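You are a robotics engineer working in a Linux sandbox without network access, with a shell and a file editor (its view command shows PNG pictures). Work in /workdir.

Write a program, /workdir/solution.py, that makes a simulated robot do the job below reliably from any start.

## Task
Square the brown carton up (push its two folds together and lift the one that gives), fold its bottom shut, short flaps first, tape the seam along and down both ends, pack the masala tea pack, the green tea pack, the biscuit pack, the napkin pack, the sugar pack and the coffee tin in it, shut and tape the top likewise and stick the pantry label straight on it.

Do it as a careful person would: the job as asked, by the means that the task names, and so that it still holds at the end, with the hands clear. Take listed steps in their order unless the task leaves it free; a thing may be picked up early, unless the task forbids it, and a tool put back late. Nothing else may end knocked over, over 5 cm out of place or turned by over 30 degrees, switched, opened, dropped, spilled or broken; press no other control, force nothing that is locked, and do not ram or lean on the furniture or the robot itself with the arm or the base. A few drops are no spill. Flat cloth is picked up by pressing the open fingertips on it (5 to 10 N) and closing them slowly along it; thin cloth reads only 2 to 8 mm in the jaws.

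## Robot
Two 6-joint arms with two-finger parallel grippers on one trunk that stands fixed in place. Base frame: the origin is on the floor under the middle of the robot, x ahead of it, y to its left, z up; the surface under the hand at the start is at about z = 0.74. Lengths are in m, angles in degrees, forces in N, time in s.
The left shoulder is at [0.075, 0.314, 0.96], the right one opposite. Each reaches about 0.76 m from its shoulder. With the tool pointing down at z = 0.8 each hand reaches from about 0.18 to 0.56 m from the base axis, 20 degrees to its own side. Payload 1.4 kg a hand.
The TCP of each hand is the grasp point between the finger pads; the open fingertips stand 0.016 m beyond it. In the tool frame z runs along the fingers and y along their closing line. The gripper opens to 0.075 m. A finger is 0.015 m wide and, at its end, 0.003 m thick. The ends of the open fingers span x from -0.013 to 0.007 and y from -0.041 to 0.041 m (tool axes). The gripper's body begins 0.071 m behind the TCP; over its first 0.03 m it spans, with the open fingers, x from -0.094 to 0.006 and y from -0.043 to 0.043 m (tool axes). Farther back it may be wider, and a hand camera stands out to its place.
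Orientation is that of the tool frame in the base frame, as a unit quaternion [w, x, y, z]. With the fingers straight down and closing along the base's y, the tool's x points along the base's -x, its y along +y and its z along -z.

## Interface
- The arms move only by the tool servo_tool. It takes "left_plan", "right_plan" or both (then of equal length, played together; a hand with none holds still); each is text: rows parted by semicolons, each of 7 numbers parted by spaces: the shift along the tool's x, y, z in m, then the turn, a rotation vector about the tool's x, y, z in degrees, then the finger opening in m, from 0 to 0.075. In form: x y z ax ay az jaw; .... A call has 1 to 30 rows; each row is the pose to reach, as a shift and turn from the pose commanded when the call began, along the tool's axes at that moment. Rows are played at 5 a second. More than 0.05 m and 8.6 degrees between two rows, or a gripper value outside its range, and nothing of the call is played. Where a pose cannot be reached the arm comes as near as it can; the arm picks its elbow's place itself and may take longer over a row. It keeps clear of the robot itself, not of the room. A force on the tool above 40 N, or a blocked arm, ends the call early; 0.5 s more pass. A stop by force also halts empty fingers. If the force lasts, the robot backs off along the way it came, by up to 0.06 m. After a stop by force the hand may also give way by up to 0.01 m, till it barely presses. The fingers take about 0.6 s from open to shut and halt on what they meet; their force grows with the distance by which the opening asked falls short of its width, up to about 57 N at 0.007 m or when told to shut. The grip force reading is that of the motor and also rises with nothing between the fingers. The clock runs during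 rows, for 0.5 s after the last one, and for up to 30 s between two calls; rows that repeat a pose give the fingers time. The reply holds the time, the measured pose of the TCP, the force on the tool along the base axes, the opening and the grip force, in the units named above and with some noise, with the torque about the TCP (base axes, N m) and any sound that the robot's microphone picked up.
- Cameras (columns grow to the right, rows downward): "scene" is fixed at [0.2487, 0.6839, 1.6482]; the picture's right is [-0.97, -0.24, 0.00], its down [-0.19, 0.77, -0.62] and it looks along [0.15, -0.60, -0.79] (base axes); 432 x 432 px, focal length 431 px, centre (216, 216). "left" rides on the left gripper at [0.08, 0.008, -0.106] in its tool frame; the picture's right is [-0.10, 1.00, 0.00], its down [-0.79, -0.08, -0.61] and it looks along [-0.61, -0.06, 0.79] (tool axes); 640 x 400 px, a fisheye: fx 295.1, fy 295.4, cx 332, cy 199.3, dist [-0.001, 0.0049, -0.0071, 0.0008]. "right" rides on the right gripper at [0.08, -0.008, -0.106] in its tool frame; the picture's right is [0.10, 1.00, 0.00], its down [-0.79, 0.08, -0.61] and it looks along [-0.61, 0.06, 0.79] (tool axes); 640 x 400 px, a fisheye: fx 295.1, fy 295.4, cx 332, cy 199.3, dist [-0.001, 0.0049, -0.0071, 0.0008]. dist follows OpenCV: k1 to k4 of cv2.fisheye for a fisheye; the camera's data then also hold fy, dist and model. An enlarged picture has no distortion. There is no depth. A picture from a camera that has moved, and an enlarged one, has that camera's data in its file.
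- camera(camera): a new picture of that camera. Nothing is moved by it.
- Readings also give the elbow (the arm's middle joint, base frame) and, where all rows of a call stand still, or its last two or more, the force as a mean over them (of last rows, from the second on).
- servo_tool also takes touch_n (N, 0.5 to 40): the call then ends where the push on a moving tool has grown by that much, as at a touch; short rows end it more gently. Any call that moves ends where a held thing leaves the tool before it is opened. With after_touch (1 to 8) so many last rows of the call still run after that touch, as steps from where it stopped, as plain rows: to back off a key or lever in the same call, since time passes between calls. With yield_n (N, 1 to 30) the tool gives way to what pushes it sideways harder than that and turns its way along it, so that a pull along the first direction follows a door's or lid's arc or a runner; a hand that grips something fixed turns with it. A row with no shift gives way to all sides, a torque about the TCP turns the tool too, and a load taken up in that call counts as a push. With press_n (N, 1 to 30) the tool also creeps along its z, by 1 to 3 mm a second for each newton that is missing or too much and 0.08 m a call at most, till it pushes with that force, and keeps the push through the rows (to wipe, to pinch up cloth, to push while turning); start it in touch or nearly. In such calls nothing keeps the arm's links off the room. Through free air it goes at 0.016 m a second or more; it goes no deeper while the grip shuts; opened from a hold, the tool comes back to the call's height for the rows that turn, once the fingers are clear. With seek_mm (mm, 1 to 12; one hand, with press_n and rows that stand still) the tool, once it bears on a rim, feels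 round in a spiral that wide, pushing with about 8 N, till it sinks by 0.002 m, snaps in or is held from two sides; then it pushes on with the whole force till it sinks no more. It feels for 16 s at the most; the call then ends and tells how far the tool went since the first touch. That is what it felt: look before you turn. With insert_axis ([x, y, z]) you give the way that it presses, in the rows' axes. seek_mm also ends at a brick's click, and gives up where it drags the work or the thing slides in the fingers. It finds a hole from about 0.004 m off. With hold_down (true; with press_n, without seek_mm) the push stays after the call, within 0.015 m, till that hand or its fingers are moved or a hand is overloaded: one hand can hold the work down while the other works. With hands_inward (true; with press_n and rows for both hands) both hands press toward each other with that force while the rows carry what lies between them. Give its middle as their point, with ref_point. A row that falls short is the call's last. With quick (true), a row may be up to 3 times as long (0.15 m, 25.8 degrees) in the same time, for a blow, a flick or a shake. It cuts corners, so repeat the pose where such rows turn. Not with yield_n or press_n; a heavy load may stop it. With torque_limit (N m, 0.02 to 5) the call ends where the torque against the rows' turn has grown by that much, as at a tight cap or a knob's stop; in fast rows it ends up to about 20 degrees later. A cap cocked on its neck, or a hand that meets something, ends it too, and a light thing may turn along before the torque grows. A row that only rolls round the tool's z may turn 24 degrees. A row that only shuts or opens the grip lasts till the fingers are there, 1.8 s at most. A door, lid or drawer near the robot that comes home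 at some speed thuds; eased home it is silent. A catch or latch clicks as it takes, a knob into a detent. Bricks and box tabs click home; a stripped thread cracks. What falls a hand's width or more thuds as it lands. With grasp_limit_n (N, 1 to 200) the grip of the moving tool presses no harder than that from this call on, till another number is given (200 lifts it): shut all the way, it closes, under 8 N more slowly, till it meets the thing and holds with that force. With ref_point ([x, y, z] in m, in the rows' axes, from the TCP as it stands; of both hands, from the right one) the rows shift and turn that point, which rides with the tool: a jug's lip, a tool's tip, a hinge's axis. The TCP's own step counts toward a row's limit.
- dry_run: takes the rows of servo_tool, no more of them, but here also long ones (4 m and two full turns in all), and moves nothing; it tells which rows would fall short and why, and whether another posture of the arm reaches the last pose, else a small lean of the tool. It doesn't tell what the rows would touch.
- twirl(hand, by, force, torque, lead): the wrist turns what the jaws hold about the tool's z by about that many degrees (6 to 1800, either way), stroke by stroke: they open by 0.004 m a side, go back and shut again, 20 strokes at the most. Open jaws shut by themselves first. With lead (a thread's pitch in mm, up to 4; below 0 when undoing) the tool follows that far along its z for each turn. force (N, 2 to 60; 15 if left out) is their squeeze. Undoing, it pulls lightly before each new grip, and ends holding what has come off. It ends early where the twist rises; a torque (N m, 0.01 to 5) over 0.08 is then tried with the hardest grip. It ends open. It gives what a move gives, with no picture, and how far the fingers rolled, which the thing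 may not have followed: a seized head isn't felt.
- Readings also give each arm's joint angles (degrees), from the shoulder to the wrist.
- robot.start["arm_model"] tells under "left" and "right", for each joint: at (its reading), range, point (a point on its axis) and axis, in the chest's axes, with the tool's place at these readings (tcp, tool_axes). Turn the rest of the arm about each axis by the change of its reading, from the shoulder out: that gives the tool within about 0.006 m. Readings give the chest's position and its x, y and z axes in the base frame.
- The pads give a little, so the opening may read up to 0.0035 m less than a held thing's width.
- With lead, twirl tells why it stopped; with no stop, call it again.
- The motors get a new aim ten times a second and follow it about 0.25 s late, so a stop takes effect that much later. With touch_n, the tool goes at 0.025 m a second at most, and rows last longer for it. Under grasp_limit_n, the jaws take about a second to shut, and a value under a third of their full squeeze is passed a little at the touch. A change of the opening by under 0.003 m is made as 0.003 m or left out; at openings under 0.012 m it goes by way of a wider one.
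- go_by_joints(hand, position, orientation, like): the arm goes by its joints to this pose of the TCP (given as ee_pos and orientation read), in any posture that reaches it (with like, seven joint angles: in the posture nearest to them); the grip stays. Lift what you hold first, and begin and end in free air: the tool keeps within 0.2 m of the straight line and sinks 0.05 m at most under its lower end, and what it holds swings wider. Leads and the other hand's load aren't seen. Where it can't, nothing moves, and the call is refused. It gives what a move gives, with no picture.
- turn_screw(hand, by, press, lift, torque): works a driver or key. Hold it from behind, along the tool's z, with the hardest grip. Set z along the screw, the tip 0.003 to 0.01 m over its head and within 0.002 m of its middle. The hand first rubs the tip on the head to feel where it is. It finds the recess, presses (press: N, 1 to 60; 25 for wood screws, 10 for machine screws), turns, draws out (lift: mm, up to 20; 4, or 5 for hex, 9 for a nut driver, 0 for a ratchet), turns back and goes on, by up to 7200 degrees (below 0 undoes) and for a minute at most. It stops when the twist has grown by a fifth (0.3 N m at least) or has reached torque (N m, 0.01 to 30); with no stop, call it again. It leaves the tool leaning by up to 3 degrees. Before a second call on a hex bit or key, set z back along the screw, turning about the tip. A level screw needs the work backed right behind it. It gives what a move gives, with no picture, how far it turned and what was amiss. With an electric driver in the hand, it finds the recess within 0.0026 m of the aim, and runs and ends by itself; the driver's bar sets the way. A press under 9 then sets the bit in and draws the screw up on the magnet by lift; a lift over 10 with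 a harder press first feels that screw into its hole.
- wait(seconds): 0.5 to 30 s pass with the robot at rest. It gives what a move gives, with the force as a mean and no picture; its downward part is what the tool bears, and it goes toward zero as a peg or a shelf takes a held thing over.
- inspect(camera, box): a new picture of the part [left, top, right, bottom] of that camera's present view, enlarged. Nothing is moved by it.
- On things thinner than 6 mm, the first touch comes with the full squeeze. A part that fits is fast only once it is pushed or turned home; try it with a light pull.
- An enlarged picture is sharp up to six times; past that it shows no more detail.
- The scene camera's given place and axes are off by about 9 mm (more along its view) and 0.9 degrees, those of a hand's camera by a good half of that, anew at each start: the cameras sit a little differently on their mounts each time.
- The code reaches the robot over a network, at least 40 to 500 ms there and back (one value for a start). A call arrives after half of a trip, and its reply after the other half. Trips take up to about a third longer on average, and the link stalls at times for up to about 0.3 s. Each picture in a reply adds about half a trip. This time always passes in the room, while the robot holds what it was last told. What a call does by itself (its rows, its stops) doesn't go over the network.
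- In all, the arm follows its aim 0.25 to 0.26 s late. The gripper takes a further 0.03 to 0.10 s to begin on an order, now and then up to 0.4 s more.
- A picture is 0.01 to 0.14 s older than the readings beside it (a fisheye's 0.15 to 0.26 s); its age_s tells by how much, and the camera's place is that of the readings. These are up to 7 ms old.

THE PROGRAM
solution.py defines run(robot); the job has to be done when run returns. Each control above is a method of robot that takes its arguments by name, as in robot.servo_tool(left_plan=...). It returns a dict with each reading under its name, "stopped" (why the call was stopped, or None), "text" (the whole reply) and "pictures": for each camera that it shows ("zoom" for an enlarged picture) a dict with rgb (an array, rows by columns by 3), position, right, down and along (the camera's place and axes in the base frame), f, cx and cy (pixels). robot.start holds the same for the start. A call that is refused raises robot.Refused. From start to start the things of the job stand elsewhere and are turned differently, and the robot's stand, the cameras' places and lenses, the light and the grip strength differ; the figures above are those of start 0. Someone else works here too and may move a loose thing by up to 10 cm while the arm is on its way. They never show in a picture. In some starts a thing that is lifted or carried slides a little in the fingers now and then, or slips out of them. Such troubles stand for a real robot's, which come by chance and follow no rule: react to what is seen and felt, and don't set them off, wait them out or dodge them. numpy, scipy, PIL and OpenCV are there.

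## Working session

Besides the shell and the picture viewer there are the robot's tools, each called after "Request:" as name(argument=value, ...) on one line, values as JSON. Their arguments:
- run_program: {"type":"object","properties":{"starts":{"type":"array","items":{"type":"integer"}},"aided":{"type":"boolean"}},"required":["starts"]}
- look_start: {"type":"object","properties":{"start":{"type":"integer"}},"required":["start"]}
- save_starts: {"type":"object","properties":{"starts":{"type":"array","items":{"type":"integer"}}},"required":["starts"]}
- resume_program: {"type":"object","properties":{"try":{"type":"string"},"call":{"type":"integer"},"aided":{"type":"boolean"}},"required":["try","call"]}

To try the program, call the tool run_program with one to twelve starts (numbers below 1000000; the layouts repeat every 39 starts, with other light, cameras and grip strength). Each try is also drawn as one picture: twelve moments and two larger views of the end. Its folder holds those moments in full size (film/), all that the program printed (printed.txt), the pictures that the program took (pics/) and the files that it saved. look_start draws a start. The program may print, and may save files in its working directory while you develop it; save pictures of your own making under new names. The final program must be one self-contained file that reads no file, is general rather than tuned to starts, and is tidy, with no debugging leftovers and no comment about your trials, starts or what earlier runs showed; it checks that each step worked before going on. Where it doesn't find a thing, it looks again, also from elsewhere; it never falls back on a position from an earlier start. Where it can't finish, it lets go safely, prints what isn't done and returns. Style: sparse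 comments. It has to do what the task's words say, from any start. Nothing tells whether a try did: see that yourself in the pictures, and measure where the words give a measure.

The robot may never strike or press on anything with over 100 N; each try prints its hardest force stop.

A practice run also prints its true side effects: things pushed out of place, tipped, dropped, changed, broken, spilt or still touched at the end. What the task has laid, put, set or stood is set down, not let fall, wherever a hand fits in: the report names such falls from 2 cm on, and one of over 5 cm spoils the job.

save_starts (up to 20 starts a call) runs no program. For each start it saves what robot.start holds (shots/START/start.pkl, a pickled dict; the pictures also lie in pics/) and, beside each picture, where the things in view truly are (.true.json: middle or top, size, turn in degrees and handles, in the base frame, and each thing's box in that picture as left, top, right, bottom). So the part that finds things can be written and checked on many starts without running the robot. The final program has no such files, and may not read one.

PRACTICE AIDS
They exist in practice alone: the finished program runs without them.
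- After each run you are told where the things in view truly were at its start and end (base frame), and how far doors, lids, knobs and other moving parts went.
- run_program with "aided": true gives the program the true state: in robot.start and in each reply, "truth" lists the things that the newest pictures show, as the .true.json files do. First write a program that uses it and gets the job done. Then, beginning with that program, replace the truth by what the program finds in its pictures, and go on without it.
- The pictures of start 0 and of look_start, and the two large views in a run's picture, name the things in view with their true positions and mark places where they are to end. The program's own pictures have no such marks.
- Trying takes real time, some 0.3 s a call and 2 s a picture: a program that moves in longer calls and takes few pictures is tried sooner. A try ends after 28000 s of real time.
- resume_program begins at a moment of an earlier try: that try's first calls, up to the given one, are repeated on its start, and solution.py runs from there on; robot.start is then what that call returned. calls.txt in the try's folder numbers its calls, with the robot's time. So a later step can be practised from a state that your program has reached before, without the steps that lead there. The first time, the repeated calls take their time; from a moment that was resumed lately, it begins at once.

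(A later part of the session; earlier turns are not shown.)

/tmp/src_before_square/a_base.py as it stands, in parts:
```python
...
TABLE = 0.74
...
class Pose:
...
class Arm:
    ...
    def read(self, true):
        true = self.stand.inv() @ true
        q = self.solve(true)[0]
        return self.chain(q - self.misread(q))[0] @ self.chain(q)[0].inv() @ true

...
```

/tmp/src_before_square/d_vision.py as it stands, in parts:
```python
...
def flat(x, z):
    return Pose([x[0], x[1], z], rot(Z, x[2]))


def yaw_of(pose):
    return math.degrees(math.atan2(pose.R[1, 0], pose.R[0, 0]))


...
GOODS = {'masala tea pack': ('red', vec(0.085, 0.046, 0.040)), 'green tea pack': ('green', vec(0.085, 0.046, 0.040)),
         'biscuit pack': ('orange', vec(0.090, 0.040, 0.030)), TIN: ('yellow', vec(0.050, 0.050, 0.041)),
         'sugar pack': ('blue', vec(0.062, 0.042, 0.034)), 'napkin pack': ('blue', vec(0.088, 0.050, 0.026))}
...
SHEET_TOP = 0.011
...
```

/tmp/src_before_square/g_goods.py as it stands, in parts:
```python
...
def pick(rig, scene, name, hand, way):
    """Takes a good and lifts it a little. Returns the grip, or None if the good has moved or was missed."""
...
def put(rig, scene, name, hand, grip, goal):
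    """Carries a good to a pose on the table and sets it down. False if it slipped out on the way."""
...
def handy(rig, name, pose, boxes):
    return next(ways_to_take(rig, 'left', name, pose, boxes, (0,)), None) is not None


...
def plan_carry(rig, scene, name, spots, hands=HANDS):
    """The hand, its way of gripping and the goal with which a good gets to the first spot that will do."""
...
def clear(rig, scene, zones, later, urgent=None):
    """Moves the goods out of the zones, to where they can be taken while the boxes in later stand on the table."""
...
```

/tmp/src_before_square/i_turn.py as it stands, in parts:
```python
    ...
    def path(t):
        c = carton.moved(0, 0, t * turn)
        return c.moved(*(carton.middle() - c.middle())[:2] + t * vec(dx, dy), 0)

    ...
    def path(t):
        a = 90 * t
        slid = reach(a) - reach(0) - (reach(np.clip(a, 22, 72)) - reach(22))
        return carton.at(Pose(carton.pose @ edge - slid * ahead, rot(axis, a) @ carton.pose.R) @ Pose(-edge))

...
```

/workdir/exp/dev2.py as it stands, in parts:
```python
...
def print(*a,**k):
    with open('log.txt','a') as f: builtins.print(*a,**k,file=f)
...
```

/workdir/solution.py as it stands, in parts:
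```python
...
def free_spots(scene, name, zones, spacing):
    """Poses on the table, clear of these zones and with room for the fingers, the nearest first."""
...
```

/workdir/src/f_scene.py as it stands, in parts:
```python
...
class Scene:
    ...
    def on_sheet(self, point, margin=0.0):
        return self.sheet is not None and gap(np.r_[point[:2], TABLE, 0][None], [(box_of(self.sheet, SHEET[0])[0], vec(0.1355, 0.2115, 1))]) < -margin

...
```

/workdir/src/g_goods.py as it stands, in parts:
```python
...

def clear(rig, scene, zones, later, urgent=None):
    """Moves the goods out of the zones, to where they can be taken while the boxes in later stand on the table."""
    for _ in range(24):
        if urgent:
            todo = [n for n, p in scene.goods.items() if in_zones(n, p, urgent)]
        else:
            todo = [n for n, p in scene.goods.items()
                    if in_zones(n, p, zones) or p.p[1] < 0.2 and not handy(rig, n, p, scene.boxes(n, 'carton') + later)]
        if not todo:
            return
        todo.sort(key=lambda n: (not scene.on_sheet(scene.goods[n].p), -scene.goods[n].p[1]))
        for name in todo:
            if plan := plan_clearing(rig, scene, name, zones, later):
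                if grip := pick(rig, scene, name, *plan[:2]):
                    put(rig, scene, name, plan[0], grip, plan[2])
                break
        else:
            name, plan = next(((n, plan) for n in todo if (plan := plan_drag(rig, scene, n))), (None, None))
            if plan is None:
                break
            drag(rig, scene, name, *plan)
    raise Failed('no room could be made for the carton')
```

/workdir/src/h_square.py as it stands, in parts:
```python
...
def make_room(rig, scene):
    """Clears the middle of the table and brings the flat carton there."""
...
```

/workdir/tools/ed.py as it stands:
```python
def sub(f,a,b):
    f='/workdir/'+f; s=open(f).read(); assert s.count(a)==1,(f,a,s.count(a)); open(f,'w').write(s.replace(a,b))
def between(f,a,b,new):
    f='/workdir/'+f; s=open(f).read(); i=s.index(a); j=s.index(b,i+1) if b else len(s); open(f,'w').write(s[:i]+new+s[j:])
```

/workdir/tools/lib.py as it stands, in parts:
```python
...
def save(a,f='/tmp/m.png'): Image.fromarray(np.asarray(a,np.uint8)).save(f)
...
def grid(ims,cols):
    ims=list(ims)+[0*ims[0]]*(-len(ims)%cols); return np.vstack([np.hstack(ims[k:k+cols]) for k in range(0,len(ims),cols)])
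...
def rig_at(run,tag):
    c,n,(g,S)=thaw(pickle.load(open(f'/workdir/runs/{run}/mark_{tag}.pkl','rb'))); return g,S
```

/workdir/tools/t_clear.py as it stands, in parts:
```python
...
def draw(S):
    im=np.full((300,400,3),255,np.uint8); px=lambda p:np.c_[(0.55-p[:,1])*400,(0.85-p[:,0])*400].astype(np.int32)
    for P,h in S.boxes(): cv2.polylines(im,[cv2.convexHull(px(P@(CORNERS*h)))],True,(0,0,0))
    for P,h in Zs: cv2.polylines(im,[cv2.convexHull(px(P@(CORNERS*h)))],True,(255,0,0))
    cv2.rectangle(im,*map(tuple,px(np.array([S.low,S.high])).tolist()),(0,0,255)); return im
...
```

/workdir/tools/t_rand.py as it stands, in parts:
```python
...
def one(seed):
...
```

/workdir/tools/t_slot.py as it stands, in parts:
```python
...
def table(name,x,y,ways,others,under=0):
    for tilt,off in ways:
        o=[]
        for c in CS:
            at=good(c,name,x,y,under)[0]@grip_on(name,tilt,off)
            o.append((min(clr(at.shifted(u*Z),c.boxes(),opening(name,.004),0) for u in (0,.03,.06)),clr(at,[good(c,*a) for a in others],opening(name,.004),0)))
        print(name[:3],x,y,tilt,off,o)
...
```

```bash
cd /workdir && grep -n "print('fold'" src/*.py; grep -n "print(" src/*.py | grep -v z_run | cut -c1-170; sed -n 1,284p src/g_goods.py
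```

```text
src/j_flaps.py:76:    print('fold', side, round(_), Pose(hinge, R), round(slope))
src/g_goods.py:86:        upright, better = find_good(sight, name, scene.boxes(name, 'carton'), on_end=name != TIN); print('look_for',name,quality,better)
src/i_turn.py:38:    if best[0]<-3: print('tips',hand,round(best[0]),best[2],Pose(0*Z,best[1]))
src/i_turn.py:187:        upright = find_carton(scene.sight, standing.moved(*(scene.carton.middle() - standing.middle())[:2], 0))[0]; print('tape on top',taped(scene.sigh
src/j_flaps.py:76:    print('fold', side, round(_), Pose(hinge, R), round(slope))
src/j_flaps.py:79:        _, stop, point = plan_stop(rig, scene, other, SIDES[SIDES.index(side) ^ 1], hinge, pusher); print('stop', round(_), stop)
src/k_tape.py:235:    print('watch',np.round(fit.x*(1,1000,1000)),round(fit.quality,2))
src/k_tape.py:300:    print('grip',seen,round(quality,2),'true',grip_truth(rig))
src/k_tape.py:383:    down = taped(Sight(rig, [rig.look('right')]), carton, tail, out); print('taped', along, down)
src/m_label.py:46:    score, way, side = max(options, key=lambda o: o[0]); print('label plan',round(score),way,side)
src/m_label.py:56:    label, quality = fit_label(Sight(rig, [rig.look('right')]), scene.label, (0.005, 0.005, 0.003, 0, 0, 4)); print('label',label,quality,rig.robot.T['p
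src/m_label.py:74:    seen, quality = fit_label(Sight(rig, [rig.look('left')]), guess, (0.005, 0.005, 0, 0, 4, 4)); print('hanging',guess,seen,quality); ls(rig,'hang')
src/m_label.py:117:    seen, quality = fit_label(scene.sight, place, (0.005, 0.005, 0, 0, 0, 4)); print('stuck',place,seen,quality); ls(rig,'end')


SOFT = 11
TILTS = (0, 10, -10, 20, -20, 30, -30, 40)
AT_END = ((30, -0.021), (35, -0.016), (26, -0.024))
PACKING = {'masala tea pack': AT_END, 'green tea pack': AT_END, 'biscuit pack': AT_END,
           'napkin pack': ((-1, 0.026), (-4, 0.02)), 'sugar pack': ((-1, 0.011), (-4, 0.005)), TIN: ((-2, 0), (1, 0.004))}


def twins(name, pose):
    """The poses in which a good looks the same."""
    return [pose @ Pose(0 * Z, rot(Z, a)) for a in range(0, 360, 30 if name == TIN else 180)]


def grip_on(name, tilt, offset=0.0, lean=0):
    """The hand's pose in a good's frame."""
    height, R = GOODS[name][1][2], rot(X, lean) @ leaned(0, tilt)
    return Pose(vec(offset, 0, height / 2 - min(0.021, height - 0.01)) - R @ TIP, R)


def opening(name, slack):
    return min(OPEN, GOODS[name][1][1] + 2 * slack)


def hold_at(rig, hand, name, pose, grip, boxes):
    """The hand's pose with this grip on a good that stands at this pose, or None if it doesn't fit there."""
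    for twin in twins(name, pose):
        at = twin @ grip
        if all(rig.clearance(hand, at.shifted(up * Z), boxes, opening(name, 0.008)) > 0.007 for up in (0.06, 0)):
            return at
    return None


def ways_to_take(rig, hand, name, pose, boxes, leans=(0, 12, -12)):
    for lean, tilt in itertools.product(leans, TILTS):
        if hold_at(rig, hand, name, pose, grip_on(name, tilt, 0, lean), boxes):
            yield tilt, 0.0, lean


def look_down(rig, hand, at, tilt, boxes):
    """A pose over this tilted one from which the camera sees a good's top."""
    poses = (Pose(at.p + 0.08 * Z, at.R @ rot(Y, max(tilt - less, 0))) for less in (5, 15, 25))
    return next((p for p in poses if rig.clearance(hand, p, boxes, OPEN) > 0.02), at.shifted(0.06 * Z))


def see_good(rig, scene, name, hand):
    """Looks at a good from where the hand is. True if it is about where it was thought to be."""
    old = scene.goods[name]
    others = [(pose, GOODS[n][1] / 2) for n, pose in scene.goods.items() if n != name]
    pose, quality = find_good(Sight(rig, [rig.look(hand)]), name, others, old)
    just_found, scene.found = scene.found is old, None
    if quality < 0.65:  # it is gone, or it lies in the hand's shadow
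        if not just_found:
            find_again(rig, scene, name)
        return just_found
    scene.goods[name] = Pose(pose.p, old.R if name == TIN else pose.R)
    return np.linalg.norm(pose.p - old.p) < 0.025 and (name == TIN or abs(wrap(yaw_of(pose) - yaw_of(old), 180)) < 25)


def topple(rig, scene, name, pose):
    """Pushes over a good that has come to stand on its end. False if there is no room for that."""
    size, boxes = np.roll(GOODS[name][1], -1), scene.boxes(name)
    top, itself = pose.p + size[2] / 2 * Z, [(pose, size / 2)]
    for choosy, turn, hand in itertools.product((True, False), (90, -90, 0, 180), HANDS):
        way = rot(Z, turn) @ pose.R[:, 0]
        fallen = flat((*(pose.p + 0.075 * way)[:2], yaw_of(pose) + turn), TABLE + size[1] / 2)
        room = gap(np.c_[fallen.p + np.outer((-0.03, 0, 0.025), way), np.full(3, 0.02)], boxes)
        if room > 0 and scene.inland(fallen.p) > 0.02 and (not choosy or handy(rig, name, fallen, boxes)):
            points = [top - 0.048 * way - 0.028 * Z, top - 0.022 * way - 0.022 * Z, top + 0.035 * way + 0.002 * Z]
            R = fingertip_on(rig, hand, points, boxes)
            if R is not None and rig.clearance(hand, against(points[0], Z, R), itself) > 0.006:
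                rest(rig, scene, HANDS[hand == 'left'])
                rig.travel(hand, against(points[0] + 0.04 * Z, Z, R), boxes + itself, jaw=0.0)
                rig.move(**{hand: against(points[0], Z, R)}, speed=0.08)
                rig.move(**{hand: [against(p, Z, R) for p in (*points[1:], points[2] + 0.04 * Z)]}, speed=0.2)
                return True
    return False


def look_for(rig, scene, name):
    """Searches the table for a good, sees that it lies flat and notes where it is. False if it isn't there."""
    for postures in ((1, 2, 4, 6), (0, 3, 5, 6)) * 2:
        sight = look_round(rig, scene, postures)
        sight.blank(scene.carton.outline() if scene.carton else [])
        pose, quality = find_good(sight, name, scene.boxes(name, 'carton'))
        upright, better = find_good(sight, name, scene.boxes(name, 'carton'), on_end=name != TIN); print('look_for',name,quality,better)
        if better > max(quality + 0.02, 0.6) and topple(rig, scene, name, upright):
            continue
        if quality > 0.55:
            scene.goods[name] = scene.found = pose.shifted(SHEET_TOP * Z * scene.on_sheet(pose.p))
            return True
    return False


def find_again(rig, scene, name):
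    if not look_for(rig, scene, name):
        raise Failed(f'the {name} was lost')


def undisturbed(rig, scene):
    """Looks whether the loose things still stand where they did, and notes where not."""
    sight, same = look_round(rig, scene), True
    for name, old in scene.goods.items():
        pose, quality = find_good(sight, name, scene.boxes(name), old)
        if quality > 0.7 and np.linalg.norm(pose.p - old.p) > 0.015:
            scene.goods[name], same = pose, False
    pose, quality = find_gun(sight, scene.boxes('gun'))
    if quality > 0.6 and np.linalg.norm(pose.p - scene.gun.p) > 0.02:
        scene.gun = pose
    return same


def pick(rig, scene, name, hand, way):
    """Takes a good and lifts it a little. Returns the grip, or None if the good has moved or was missed."""
    boxes, size = scene.boxes(name), GOODS[name][1]
    at = hold_at(rig, hand, name, scene.goods[name], grip_on(name, *way), boxes)
    rest(rig, scene, HANDS[hand == 'left'])
    rig.travel(hand, look_down(rig, hand, at, way[0], boxes), scene.boxes(), jaw=OPEN)
    if not see_good(rig, scene, name, hand):
        return None
    at = min((twin @ grip_on(name, *way) for twin in twins(name, scene.goods[name])), key=lambda p: angle(p.R, at.R))
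    if rig.arm[hand].margin(at, at.shifted(0.06 * Z)) < 3:
        return None
    jaw = next((j for j in (opening(name, 0.014), opening(name, 0.011)) if rig.clearance(hand, at, boxes, j) > 0.007), opening(name, 0.008))
    rig.move(**{hand: [at.shifted(0.06 * Z), (at.shifted(0.035 * Z), jaw)]}, speed=0.1)
    trim = rig.settle(hand, at.shifted(0.035 * Z), within=0.003)
    rig.move(**{hand: at.shifted(trim)}, speed=0.06)
    if not rig.ended and rig.pose(hand).p[2] < at.p[2] + 0.009:
        rig.settle(hand, at, within=0.003)
        rig.move(**{hand: [0.0] * 6}, grasp_limit_n=SOFT)
        if size[2] - 0.007 < rig.width(hand) < size[1] + 0.008:
            grip = (at @ grip_on(name, *way).inv()).inv() @ Pose(rig.pose(hand).p, at.R)
            grip = Pose(grip.p * (1, 0, 1), grip_on(name, way[0]).R) if not way[2] else grip_on(name, *way[:2])
            rig.move(**{hand: rig.cmd[hand].shifted(0.06 * Z)}, speed=0.08)
            if holding(rig, hand, name):
                rig.load[hand] = np.c_[grip.inv() @ (CORNERS * (size / 2 - 0.006)), np.full(8, 0.006)]
                return grip
    rig.move(**{hand: [jaw, jaw, at.shifted(0.07 * Z)]}, speed=0.1)
    return None


def holding(rig, hand, name):
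    return rig.width(hand) > GOODS[name][1][2] - 0.01


def let_go(rig, hand, jaw):
    rig.load[hand] = None
    rig.move(**{hand: [jaw] * 4})


def put(rig, scene, name, hand, grip, goal):
    """Carries a good to a pose on the table and sets it down. False if it slipped out on the way."""
    boxes = scene.boxes(name)
    at = hold_at(rig, hand, name, goal, grip, boxes) or max((twin @ grip for twin in twins(name, goal)), key=lambda p: rig.clearance(hand, p, boxes))
    rig.travel(hand, at.shifted(0.06 * Z), boxes, speed=0.15)
    if not holding(rig, hand, name):
        rig.load[hand] = None
        find_again(rig, scene, name)
        return False
    rig.move(**{hand: at.shifted(0.015 * Z)}, speed=0.08)
    trim = rig.settle(hand, at.shifted(0.015 * Z), within=0.003)
    rig.move(**{hand: at.shifted(trim - 0.003 * Z)}, speed=0.04)
    let_go(rig, hand, opening(name, 0.008))
    rig.move(**{hand: at.shifted(0.06 * Z)}, speed=0.1)
    scene.goods[name] = goal
    return True


def free_spots(scene, name, zones, spacing):
    """Poses on the table, clear of these zones and with room for the fingers, the nearest first."""
    size, here = GOODS[name][1], scene.goods[name].p
    spaces = [cv2.distanceTransform(free.astype(np.uint8), cv2.DIST_L2, 5) * 0.005 - size[1] / 2 - margin for free, margin in (
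        (outside(scene.boxes(name)), spacing), (outside(zones) & (scene.inland(TABLETOP) > 0.006), 0.004))]
    space, spots = np.minimum(*spaces), []
    for yaw in (0,) if name == TIN else range(0, 180, 30):
        i, j = np.round((size[0] - size[1] + 0.01) / 0.01 * vec(cosd(yaw), sind(yaw))).astype(int)
        free = np.minimum.reduce([np.roll(space, (s * i, s * j), (0, 1)) for s in (-1, 0, 1)])[::2, ::2] > 0
        spots += [flat((*p[:2], yaw), TABLE + size[2] / 2) for p in TABLETOP[::2, ::2][free] if p[1] > 0 and math.hypot(p[0] - 0.06, p[1] - 0.3) < 0.57]
    return sorted(spots, key=lambda s: np.linalg.norm(s.p - here))


def handy(rig, name, pose, boxes):
    return next(ways_to_take(rig, 'left', name, pose, boxes, (0,)), None) is not None


def packing_way(rig, name, pose, boxes):
    """A grip on a good that stands here with which the left hand also fits into the carton."""
    return next(((*way, 0) for way in PACKING[name] if hold_at(rig, 'left', name, pose, grip_on(name, *way), boxes)), None)


def plan_carry(rig, scene, name, spots, hands=HANDS):
    """The hand, its way of gripping and the goal with which a good gets to the first spot that will do."""
    boxes = scene.boxes(name)
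    ways = [(hand, way) for hand in hands for way in itertools.islice(ways_to_take(rig, hand, name, scene.goods[name], boxes), 4)]
    for spot in spots if ways else ():
        for hand, way in ways:
            if hold_at(rig, hand, name, spot, grip_on(name, way[0]), boxes):
                return hand, way, spot
    return None


def fingertip_on(rig, hand, points, boxes):
    """The hand's axes for pressing its shut fingertips down on all of these points."""
    for tilt, roll in itertools.product((20, 30, 40, 50, 57, 64, 10, -15, -30), (0, 60, -60, 90, -90, 30, -30)):
        R = leaned(heading(rig.arm[hand], points[0]), tilt, roll)
        if all(rig.clearance(hand, against(p, Z, R), boxes, tips=False) > 0.008 for p in (points[0] + 0.035 * Z, points[0], points[-1])):
            return R
    return None


def pressed_along(rig, hand, path, press, pull):
    """Commands under which the fingertips press down and then pull along a path."""
    way = unit(path[-1].p - path[0].p)
    return [rig.arm[hand].braced(p, [(p @ TIP, press * Z - (k > 0) * pull * way)]) for k, p in enumerate(path)]


def plan_drag(rig, scene, name):
    """The hand, its axes and the goal with which a good is drawn to where it is easier to take."""
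    start, boxes, size = scene.goods[name], scene.boxes(name), GOODS[name][1]
    outline = np.c_[CORNERS * (size / 2 - 0.012) * (1, 1, 0), np.full(8, 0.012)]
    outline = np.vstack([outline[::2], outline[::2] * (0, 1, 1, 1)])

    def room(pose):
        return gap(np.c_[pose @ outline[:, :3] - (size[2] / 2 - 0.003) * Z, outline[:, 3]], boxes)

    options = []
    for hand, heading in itertools.product(HANDS, range(0, 360, 15)):
        for far in np.arange(0.015, 0.25, 0.015):
            goal = start.shifted(far * rot(Z, heading) @ X)
            if room(goal) < min(0.008, room(start)) or scene.inland(goal.p) < min(0.05, scene.inland(start.p)):
                break
            reach = np.linalg.norm((goal.p - rig.arm[hand].base)[:2])
            if far > 0.025:
                options.append((max(reach, 0.47) + 0.15 * far + 0.02 * (hand == 'right') + max(0.03 - room(goal), 0), hand, goal))
    options.sort(key=lambda o: o[0])
    for sure in (True, False):
        for _, hand, goal in options[:150]:
            if not sure or next(ways_to_take(rig, hand, name, goal, boxes), None):
                R = fingertip_on(rig, hand, [p @ (size[2] / 2 * Z) for p in (start, goal)], boxes)
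                if R is not None:
                    return hand, R, goal
    return None


def draw_along(rig, hand, point, R, way, press, pull):
    """Presses the shut fingertips on a point and draws it along. Returns how far they went."""
    above, went = against(point + 0.012 * Z - 0.005 * unit(way), Z, R), 0 * Z
    rig.move(**{hand: [0.0, 0.0, above]}, speed=0.08)
    rig.settle(hand, above, within=0.003)
    if rig.touch(hand, -Z, 0.035):
        at = rig.pose(hand)
        rig.move(**{hand: pressed_along(rig, hand, [at.shifted(t * way) for t in np.linspace(0, 1, 6)], press, pull)}, speed=0.05)
        went = (rig.pose(hand).p - at.p) * (1, 1, 0)
    rig.move(**{hand: [rig.pose(hand), (rig.pose(hand).shifted(0.05 * Z), OPEN)]}, speed=0.08)
    return went


def drag(rig, scene, name, hand, R, goal):
    top = GOODS[name][1][2] / 2 * Z
    rest(rig, scene, HANDS[hand == 'left'])
    rig.travel(hand, against(scene.goods[name].p + top + 0.03 * Z, Z, R), scene.boxes(), jaw=OPEN)
    if see_good(rig, scene, name, hand):
        start = scene.goods[name]
        scene.goods[name] = start.shifted(draw_along(rig, hand, start.p + top, R, goal.p - start.p, 4, 1.5))
        see_good(rig, scene, name, hand)


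def in_zones(name, pose, zones):
    return not outside(zones)[~outside([(pose, GOODS[name][1] / 2 - 0.009)])].all()


def plan_clearing(rig, scene, name, zones, later):
    """The next move that brings a good nearer to a free spot where the left hand can take it later."""
    boxes = scene.boxes(name, 'carton') + later
    spots = (s for spacing in (0.03, 0.016) for s in free_spots(scene, name, zones, spacing) if s.p[1] > 0.21 or handy(rig, name, s, boxes))
    if plan := plan_carry(rig, scene, name, spots, ['left']):
        return plan
    if scene.goods[name].p[1] < 0.05 and not any(scene.on_sheet(p.p) for p in scene.goods.values()):
        z = TABLE + SHEET_TOP + GOODS[name][1][2] / 2
        spots = [flat((x, y, yaw), z) for x in (0.32, 0.35, 0.38, 0.29, 0.41, 0.44) for y in (0, -0.04) for yaw in (90, 60, 120, 0, 30, 150)]
        return plan_carry(rig, scene, name, (s for s in spots if scene.on_sheet(s.p, 0.05) and handy(rig, name, s, scene.boxes(name))), ['right'])
    return None
```

```bash
cd /workdir && cat tools/t_clear.py; sed -n 306,400p src/g_goods.py; grep "drag>\|>drag" runs/119_start238/trace.txt | sed -n 14,40p | cut -c1-150
```

```text
import sys,time; sys.path.insert(0,'/workdir/tools')
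import lib
from lib import *
class Rb: start=S0
g=BaseRig(Rb)
log=[]
def pick(rig,S,n,h,way): log.append(f'{n[:3]}:{h[0]}{way[0]}/{way[2]}'); return True
def put(rig,S,n,h,grip,goal): S.goods[n]=goal
def drag(rig,S,n,h,R,goal): log.append(f'{n[:3]}:DRAG{h[0]}{np.linalg.norm(goal.p-S.goods[n].p):.2f}'); S.goods[n]=goal
def slide_sheet(rig,S,P): log.append(f'[sheet {P.p[:2].round(2)} {yaw_of(P):.0f}]'); S.sheet=P
lib.undisturbed=lambda g,S:True
lib.pick,lib.put,lib.drag,lib.slide_sheet=pick,put,drag,slide_sheet
def fake(s):
    T=truths(s); S=object.__new__(Scene); S.carton=None; S.sheet=carton0(s)
    S.goods={n:Pose(T[n]['centre'],rot(Z,T[n]['yaw'])) for n in GOODS}
    t=T['pantry label']; S.label=Pose(t['centre'],rot(Z,wrap(t['yaw']+90,180)))
    c=S.sheet@SHEET[0]; S.gun=flat((max(.39,S.sheet.p[0]+.03),c[:,1].min()-.08,10),GUN_HEIGHT)
    px=max(max(p.p[0] for p in S.goods.values())+.06,.63)
    S.fixed=[box_of(Pose([px,.09,TABLE],rot(Y,30)),block((0,-.225,0),(.1,.225,.3))),box_of(S.label,FEEDER)]
    c=np.vstack([P@(CORNERS*h) for P,h in S.boxes()[2:]]); S.low,S.high=c[:,:2].min(0),c[:,:2].max(0); S.low[0]=max(S.low[0],.19); S.high[1]=max(S.high[1]+.03,.40)
    return S
def draw(S):
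    im=np.full((300,400,3),255,np.uint8); px=lambda p:np.c_[(0.55-p[:,1])*400,(0.85-p[:,0])*400].astype(np.int32)
    for P,h in S.boxes(): cv2.polylines(im,[cv2.convexHull(px(P@(CORNERS*h)))],True,(0,0,0))
    for P,h in Zs: cv2.polylines(im,[cv2.convexHull(px(P@(CORNERS*h)))],True,(255,0,0))
    cv2.rectangle(im,*map(tuple,px(np.array([S.low,S.high])).tolist()),(0,0,255)); return im
bad=[]; Zs=[]; _c=lib.clear
def cl(g,S,z,*a,**k): Zs[:]=z; return _c(g,S,z,*a,**k)
lib.clear=cl
if __name__=='__main__':
  for s in (map(int,sys.argv[1:]) if sys.argv[1:] else range(39)):
    S=fake(s); log.clear(); t0=time.time()
    try: make_room(g,S)
    except Failed as e: log.append('FAIL '+str(e))
    if 'FAIL' in log[-1]: bad.append(draw(S))
    print(s,f'{time.time()-t0:.0f}s',' '.join(log[:14]),log[-1] if len(log)>14 else '')
  if bad: save(grid(bad,3))
    raise Failed('no room could be made for the carton')
265 t468 drag>draw_along l[286,143,823]F[-1,0,1]w0 M [0.379, -0.139, 0.747] rv [0, 0, -1] th 2 
274 t477 drag>draw_along l[322,149,795]F[-3,0,4]w0 M [0.379, -0.139, 0.747] rv [0, 0, -1] th 2 
275 t479 drag>draw_along l[322,151,843]F[-2,0,-2]w75 M [0.379, -0.139, 0.747] rv [0, 0, -1] th 2 
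277 t481 drag>travel l[333,150,838]F[0,0,1]w75 M [0.379, -0.139, 0.747] rv [0, 0, -1] th 2 
279 t487 drag>draw_along l[331,150,823]F[1,1,2]w0 M [0.379, -0.139, 0.747] rv [0, 0, -1] th 2 
288 t497 drag>draw_along l[359,150,796]F[-3,1,3]w0 M [0.379, -0.139, 0.747] rv [0, 0, -1] th 2 
289 t498 drag>draw_along l[358,152,843]F[1,0,-2]w75 M [0.379, -0.139, 0.747] rv [0, 0, -1] th 2 
291 t500 drag>travel l[367,152,839]F[-4,1,1]w75 M [0.379, -0.139, 0.747] rv [0, 0, -1] th 2 
293 t506 drag>draw_along l[362,154,823]F[0,0,0]w0 M [0.379, -0.139, 0.747] rv [0, 0, -1] th 2 
302 t516 drag>draw_along l[396,153,796]F[-3,2,4]w0 M [0.379, -0.139, 0.747] rv [0, 0, -1] th 2 
303 t517 drag>draw_along l[394,156,842]F[-4,1,-1]w75 M [0.379, -0.139, 0.747] rv [0, 0, -1] th 2 
305 t519 drag>travel l[401,155,840]F[-2,1,0]w75 M [0.379, -0.139, 0.747] rv [0, 0, -1] th 2 
307 t525 drag>draw_along l[394,157,824]F[0,0,1]w0 M [0.379, -0.139, 0.747] rv [0, 0, -1] th 2 
316 t535 drag>draw_along l[428,154,794]F[-4,0,3]w0 M [0.379, -0.139, 0.747] rv [0, 0, -1] th 2 
317 t536 drag>draw_along l[427,157,841]F[-2,1,-1]w75 M [0.379, -0.139, 0.747] rv [0, 0, -1] th 2 
319 t538 drag>travel l[439,163,841]F[-3,1,0]w75 M [0.379, -0.139, 0.747] rv [0, 0, -1] th 2 
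321 t544 drag>draw_along l[439,172,823]F[-1,0,1]w0 M [0.379, -0.139, 0.747] rv [0, 0, -1] th 2 
330 t554 drag>draw_along l[395,166,783]F[3,0,-2]w0 M [0.379, -0.139, 0.747] rv [0, 0, -1] th 2 
331 t555 drag>draw_along l[394,169,830]F[0,0,-1]w75 M [0.379, -0.139, 0.747] rv [0, 0, -1] th 2 
333 t557 drag>travel l[412,166,835]F[0,0,-1]w75 M [0.379, -0.139, 0.747] rv [0, 0, -1] th 2 
335 t563 drag>draw_along l[410,166,824]F[0,0,2]w0 M [0.379, -0.139, 0.747] rv [0, 0, -1] th 2 
343 t572 drag>draw_along l[439,168,800]F[-6,1,3]w0 M [0.379, -0.139, 0.747] rv [0, 0, -1] th 2 
344 t574 drag>draw_along l[438,171,848]F[-2,0,-2]w75 M [0.379, -0.139, 0.747] rv [0, 0, -1] th 2 
346 t575 drag>travel l[442,170,841]F[2,-1,-1]w75 M [0.379, -0.139, 0.747] rv [0, 0, -1] th 2 
348 t581 drag>draw_along l[450,173,823]F[-4,1,0]w0 M [0.379, -0.139, 0.747] rv [0, 0, -1] th 2 
356 t590 drag>draw_along l[405,164,789]F[2,-1,0]w0 M [0.379, -0.139, 0.747] rv [0, 0, -1] th 2 
357 t592 drag>draw_along l[404,167,837]F[0,-1,-1]w75 M [0.379, -0.139, 0.747] rv [0, 0, -1] th 2 
```

```bash
cd /workdir && sed -n 66,82p src/j_flaps.py && cat > /tmp/t.py <<'E'
import sys; sys.path.insert(0,'/workdir/tools')
import t_clear as T, lib
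from lib import *
g,S=rig_at('119_start238','stock')
print(S.low,S.high,{n:(p.p[:2].round(3),round(yaw_of(p))) for n,p in S.goods.items()})
ims=[T.draw(S)]
try: make_room(g,S)
except Failed as e: print(e)
print(T.log)
ims.append(T.draw(S))
n='masala tea pack'
for sp in (0.03,0.016):
    s=free_spots(S,n,T.Zs,sp); print(sp,len(s),[(p.p[:2].round(2).tolist(),round(yaw_of(p))) for p in s[:10]])
save(cv2.resize(grid(ims,2),None,fx=2,fy=2))
print(GOODS)
E
python3 /tmp/t.py
```

```text
    def at(a, moment=0.0, lift=0.0):
        pose, touch = on_flap(hinge + lift * Z, out, R, a)
        lean = slope - np.interp(a, (15, CREASED), (3, 15))
        force = 2 * half * moment / (FLAP * sind(lean + a)) * (cosd(lean) * Z + sind(lean) * out)
        return rig.arm[hand].braced(pose, [(touch, force)]), force @ out

    def backing(push=0.0, away=0.0):
        return {other: rig.arm[other].braced(stop.shifted(-away * out), [(point, -max(push - 2.0, 0) * out)])} if backed else {}

    print('fold', side, round(_), Pose(hinge, R), round(slope))
    if backed:
        pusher = [rig.arm[hand].balls(rig.arm[hand].solve(at(a)[0])[0], hand_shape(0.0)) for a in (0, CREASED)]
        _, stop, point = plan_stop(rig, scene, other, SIDES[SIDES.index(side) ^ 1], hinge, pusher); print('stop', round(_), stop)
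        meet(rig, scene, backing(away=0.02) | {hand: at(0, lift=0.03)[0]})
    else:
        rig.travel(hand, at(0, lift=0.03)[0], scene.boxes(), jaw=0.0)
[ 0.302 -0.598] [0.858 0.39 ] {'masala tea pack': (array([ 0.66 , -0.047]), 99), 'green tea pack': (array([0.528, 0.274]), 78), 'biscuit pack': (array([0.684, 0.198]), 103), 'coffee tin': (array([0.421, 0.257]), 19), 'sugar pack': (array([0.582, 0.083]), 60), 'napkin pack': (array([0.398, 0.153]), 116)}
no room could be made for the carton
['[sheet [ 0.37 -0.06] 0]', 'nap:l0/0', 'sug:l10/12', 'bis:DRAGl0.10', 'mas:DRAGr0.19', 'mas:r0/0', 'mas:DRAGl0.15', 'mas:DRAGl0.03', 'mas:DRAGl0.03', 'mas:DRAGl0.03', 'mas:DRAGl0.03', 'mas:DRAGl0.03', 'mas:DRAGl0.03', 'mas:DRAGl0.03', 'mas:DRAGl0.03', 'mas:DRAGl0.03', 'mas:DRAGl0.03', 'mas:DRAGl0.03', 'mas:DRAGl0.03', 'mas:DRAGl0.03', 'mas:DRAGl0.03', 'mas:DRAGl0.03', 'mas:DRAGl0.03', 'mas:DRAGl0.03', 'mas:DRAGl0.03']
0.03 0 []
0.016 0 []
{'masala tea pack': ('red', array([0.085, 0.046, 0.04 ])), 'green tea pack': ('green', array([0.085, 0.046, 0.04 ])), 'biscuit pack': ('orange', array([0.09, 0.04, 0.03])), 'coffee tin': ('yellow', array([0.05 , 0.05 , 0.041])), 'sugar pack': ('blue', array([0.062, 0.042, 0.034])), 'napkin pack': ('blue', array([0.088, 0.05 , 0.026]))}
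```

View /tmp/m.png

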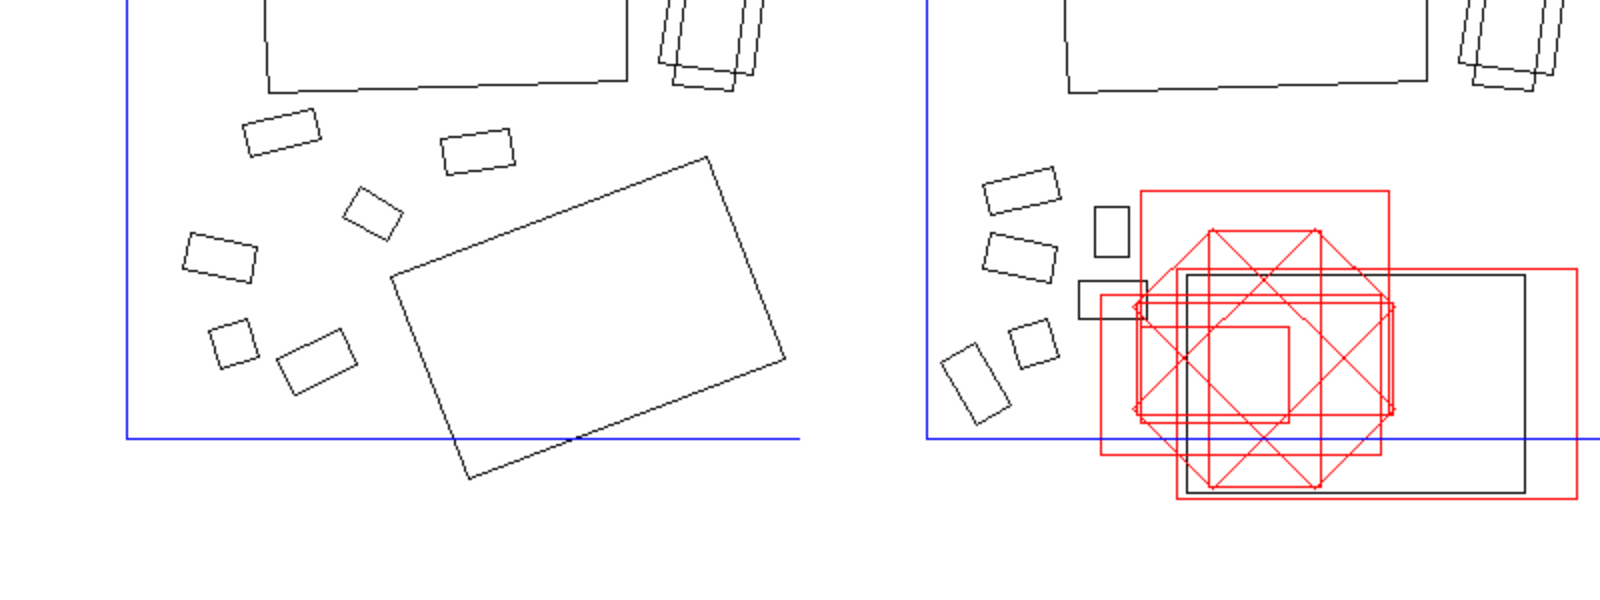

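```bash
cd /workdir && cat > /tmp/e.py <<'E'
exec(open('/workdir/tools/ed.py').read())
sub('src/j_flaps.py',"    print('fold', side, round(_), Pose(hinge, R), round(slope))\n","")
sub('src/j_flaps.py',"; print('stop', round(_), stop)","")
f='src/g_goods.py'
between(f,"def plan_clearing(","def clear(",'''def parking(rig, scene, name, zones, later, spacings=(0.03, 0.016), sure=False):
    """The free spots from which the left hand can take a good while the boxes in later stand on the table."""
    boxes = scene.boxes(name, 'carton') + later
    return (s for spacing in spacings for s in free_spots(scene, name, zones, spacing) if s.p[1] > 0.21 and not sure or handy(rig, name, s, boxes))


def plan_making_way(rig, scene, name, zones, later):
    """A move of another good that leaves a spot free for this one."""
    def frees(other, spot):
        trial = copy.copy(scene)
        trial.goods = scene.goods | {other: spot}
        return any(parking(rig, trial, name, zones, later, (0.02,), True))

    for other in sorted(set(scene.goods) - {name}, key=lambda n: GOODS[n][1][0] + GOODS[n][1][1] / 10):
        spots = free_spots(scene, other, zones, 0.016)
        spots = [s for s in spots[::-1 - len(spots) // 60] if s.p[1] > 0.21 or handy(rig, other, s, scene.boxes(other, 'carton') + later)]
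        if plan := plan_carry(rig, scene, other, (s for s in spots if frees(other, s)), ['left']):
            return other, *plan
    return None


def plan_clearing(rig, scene, name, zones, later):
    """The next move that brings a good nearer to a free spot: what is carried, the hand, its way of gripping and the goal."""
    plan = plan_carry(rig, scene, name, parking(rig, scene, name, zones, later), ['left'])
    if not plan and not any(parking(rig, scene, name, zones, later, sure=True)):
        if move := plan_making_way(rig, scene, name, zones, later):
            return move
        plan = plan_carry(rig, scene, name, parking(rig, scene, name, zones, later, (0.005,), True), ['left'])
    if not plan and scene.goods[name].p[1] < 0.05 and not any(scene.on_sheet(p.p) for p in scene.goods.values()):
        z = TABLE + SHEET_TOP + GOODS[name][1][2] / 2
        spots = [flat((x, y, yaw), z) for x in (0.32, 0.35, 0.38, 0.29, 0.41, 0.44) for y in (0, -0.04) for yaw in (90, 60, 120, 0, 30, 150)]
        plan = plan_carry(rig, scene, name, (s for s in spots if scene.on_sheet(s.p, 0.05) and handy(rig, name, s, scene.boxes(name))), ['right'])
    return plan and (name, *plan)


''')
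between(f,"        for name in todo:\n            if plan := plan_clearing","            name, plan = next(((n, plan)",'''        if move := next(filter(None, (plan_clearing(rig, scene, name, zones, later) for name in todo)), None):
            name, hand, way, goal = move
            if grip := pick(rig, scene, name, hand, way):
                put(rig, scene, name, hand, grip, goal)
        else:
''')
E
python3 /tmp/e.py; head -20 src/a_base.py; grep -n "plan_clearing\|clear(" src/*.py; sed -n 1,30p tools/t_rand.py; ls runs/*/mark_stock.pkl | wc -l
```

```text
import contextlib
import functools
import itertools
import math

import cv2
import numpy as np
from scipy.linalg import block_diag
from scipy.optimize import least_squares
from scipy.sparse import coo_matrix
from scipy.sparse.csgraph import connected_components
from scipy.spatial.transform import Rotation

TABLE = 0.74
OPEN = 0.075
HANDS = ('left', 'right')
X, Y, Z = np.eye(3)
TIP = np.array([-0.003, 0, 0.016])


src/g_goods.py:293:def plan_clearing(rig, scene, name, zones, later):
src/g_goods.py:307:def clear(rig, scene, zones, later, urgent=None):
src/g_goods.py:318:        if move := next(filter(None, (plan_clearing(rig, scene, name, zones, later) for name in todo)), None):
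src/h_square.py:142:    clear(rig, scene, zones + sweep, later, urgent=sweep)
src/h_square.py:145:        clear(rig, scene, zones, later)
src/z_run.py:24:def get_clear(rig, scene):
src/z_run.py:47:            get_clear(rig, scene)
src/z_run.py:63:            get_clear(rig, scene)
import sys; sys.path.insert(0,'/workdir/tools')
from t_pack import *
def shift(S,rng,zones=()):
    for _ in range(50):
        n=rng.choice(list(S.goods)); P=S.goods[n]; Q=Pose(P.p+rng.uniform(.04,.1)*rot(Z,rng.uniform(0,360))@X,rot(Z,rng.normal()*15)@P.R)
        if S.inland(Q.p)>.0 and gap(np.c_[Q@(CORNERS*GOODS[n][1]/2*(1,1,0)),np.zeros(8)],S.boxes(n))>.005 and gap(np.r_[Q.p,.03][None],S.boxes(n)+list(zones))>0 and not S.on_sheet(Q.p,-.05):
            S.goods[n]=Q; log.append(f'*{n[:3]}{Q.p[:2].round(2).tolist()}'); return
def one(seed):
    rng=np.random.default_rng(seed); s=seed%39; S=fake(s); log.clear(); t0=time.time()
    d=vec(rng.normal()*.008,rng.normal()*.008,0)
    for n,P in S.goods.items(): S.goods[n]=Pose(P.p+d+rng.normal(size=3)*(.002,.002,0),rot(Z,rng.normal()*3)@P.R)
    S.sheet=S.sheet.shifted(d)
    try:
        if seed//39%2: shift(S,rng)
        make_room(g,S); log.append('||'); S.sheet=None; S.carton=Carton(S.stowage.shifted(.103*Z),shut=True)
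        if seed//39%2==0: shift(S,rng,[(S.carton.pose,vec(.1,.14,1))])
        lib.pack(g,S)
    except Failed as e: log.append('FAIL '+str(e))
    bad='FAIL' in log[-1]
    return f'{seed} {time.time()-t0:.0f}s '+' '.join(log if len(log)<26 else log[:18]+['...']+log[-7:]).replace(' >','>'),(draw(S) if bad else None)
if __name__=='__main__':
    import multiprocessing as mp
    a=sys.argv[1:]; seeds=range(int(a[1]),int(a[2])) if a[0]=='r' else list(map(int,a))
    bad=[]
    with mp.Pool(2) as p:
        for r,i in p.imap(one,seeds):
            print(r,flush=True)
            if i is not None: bad.append(i)
    if bad: save(grid(bad,3),'/tmp/r.png')
66
```

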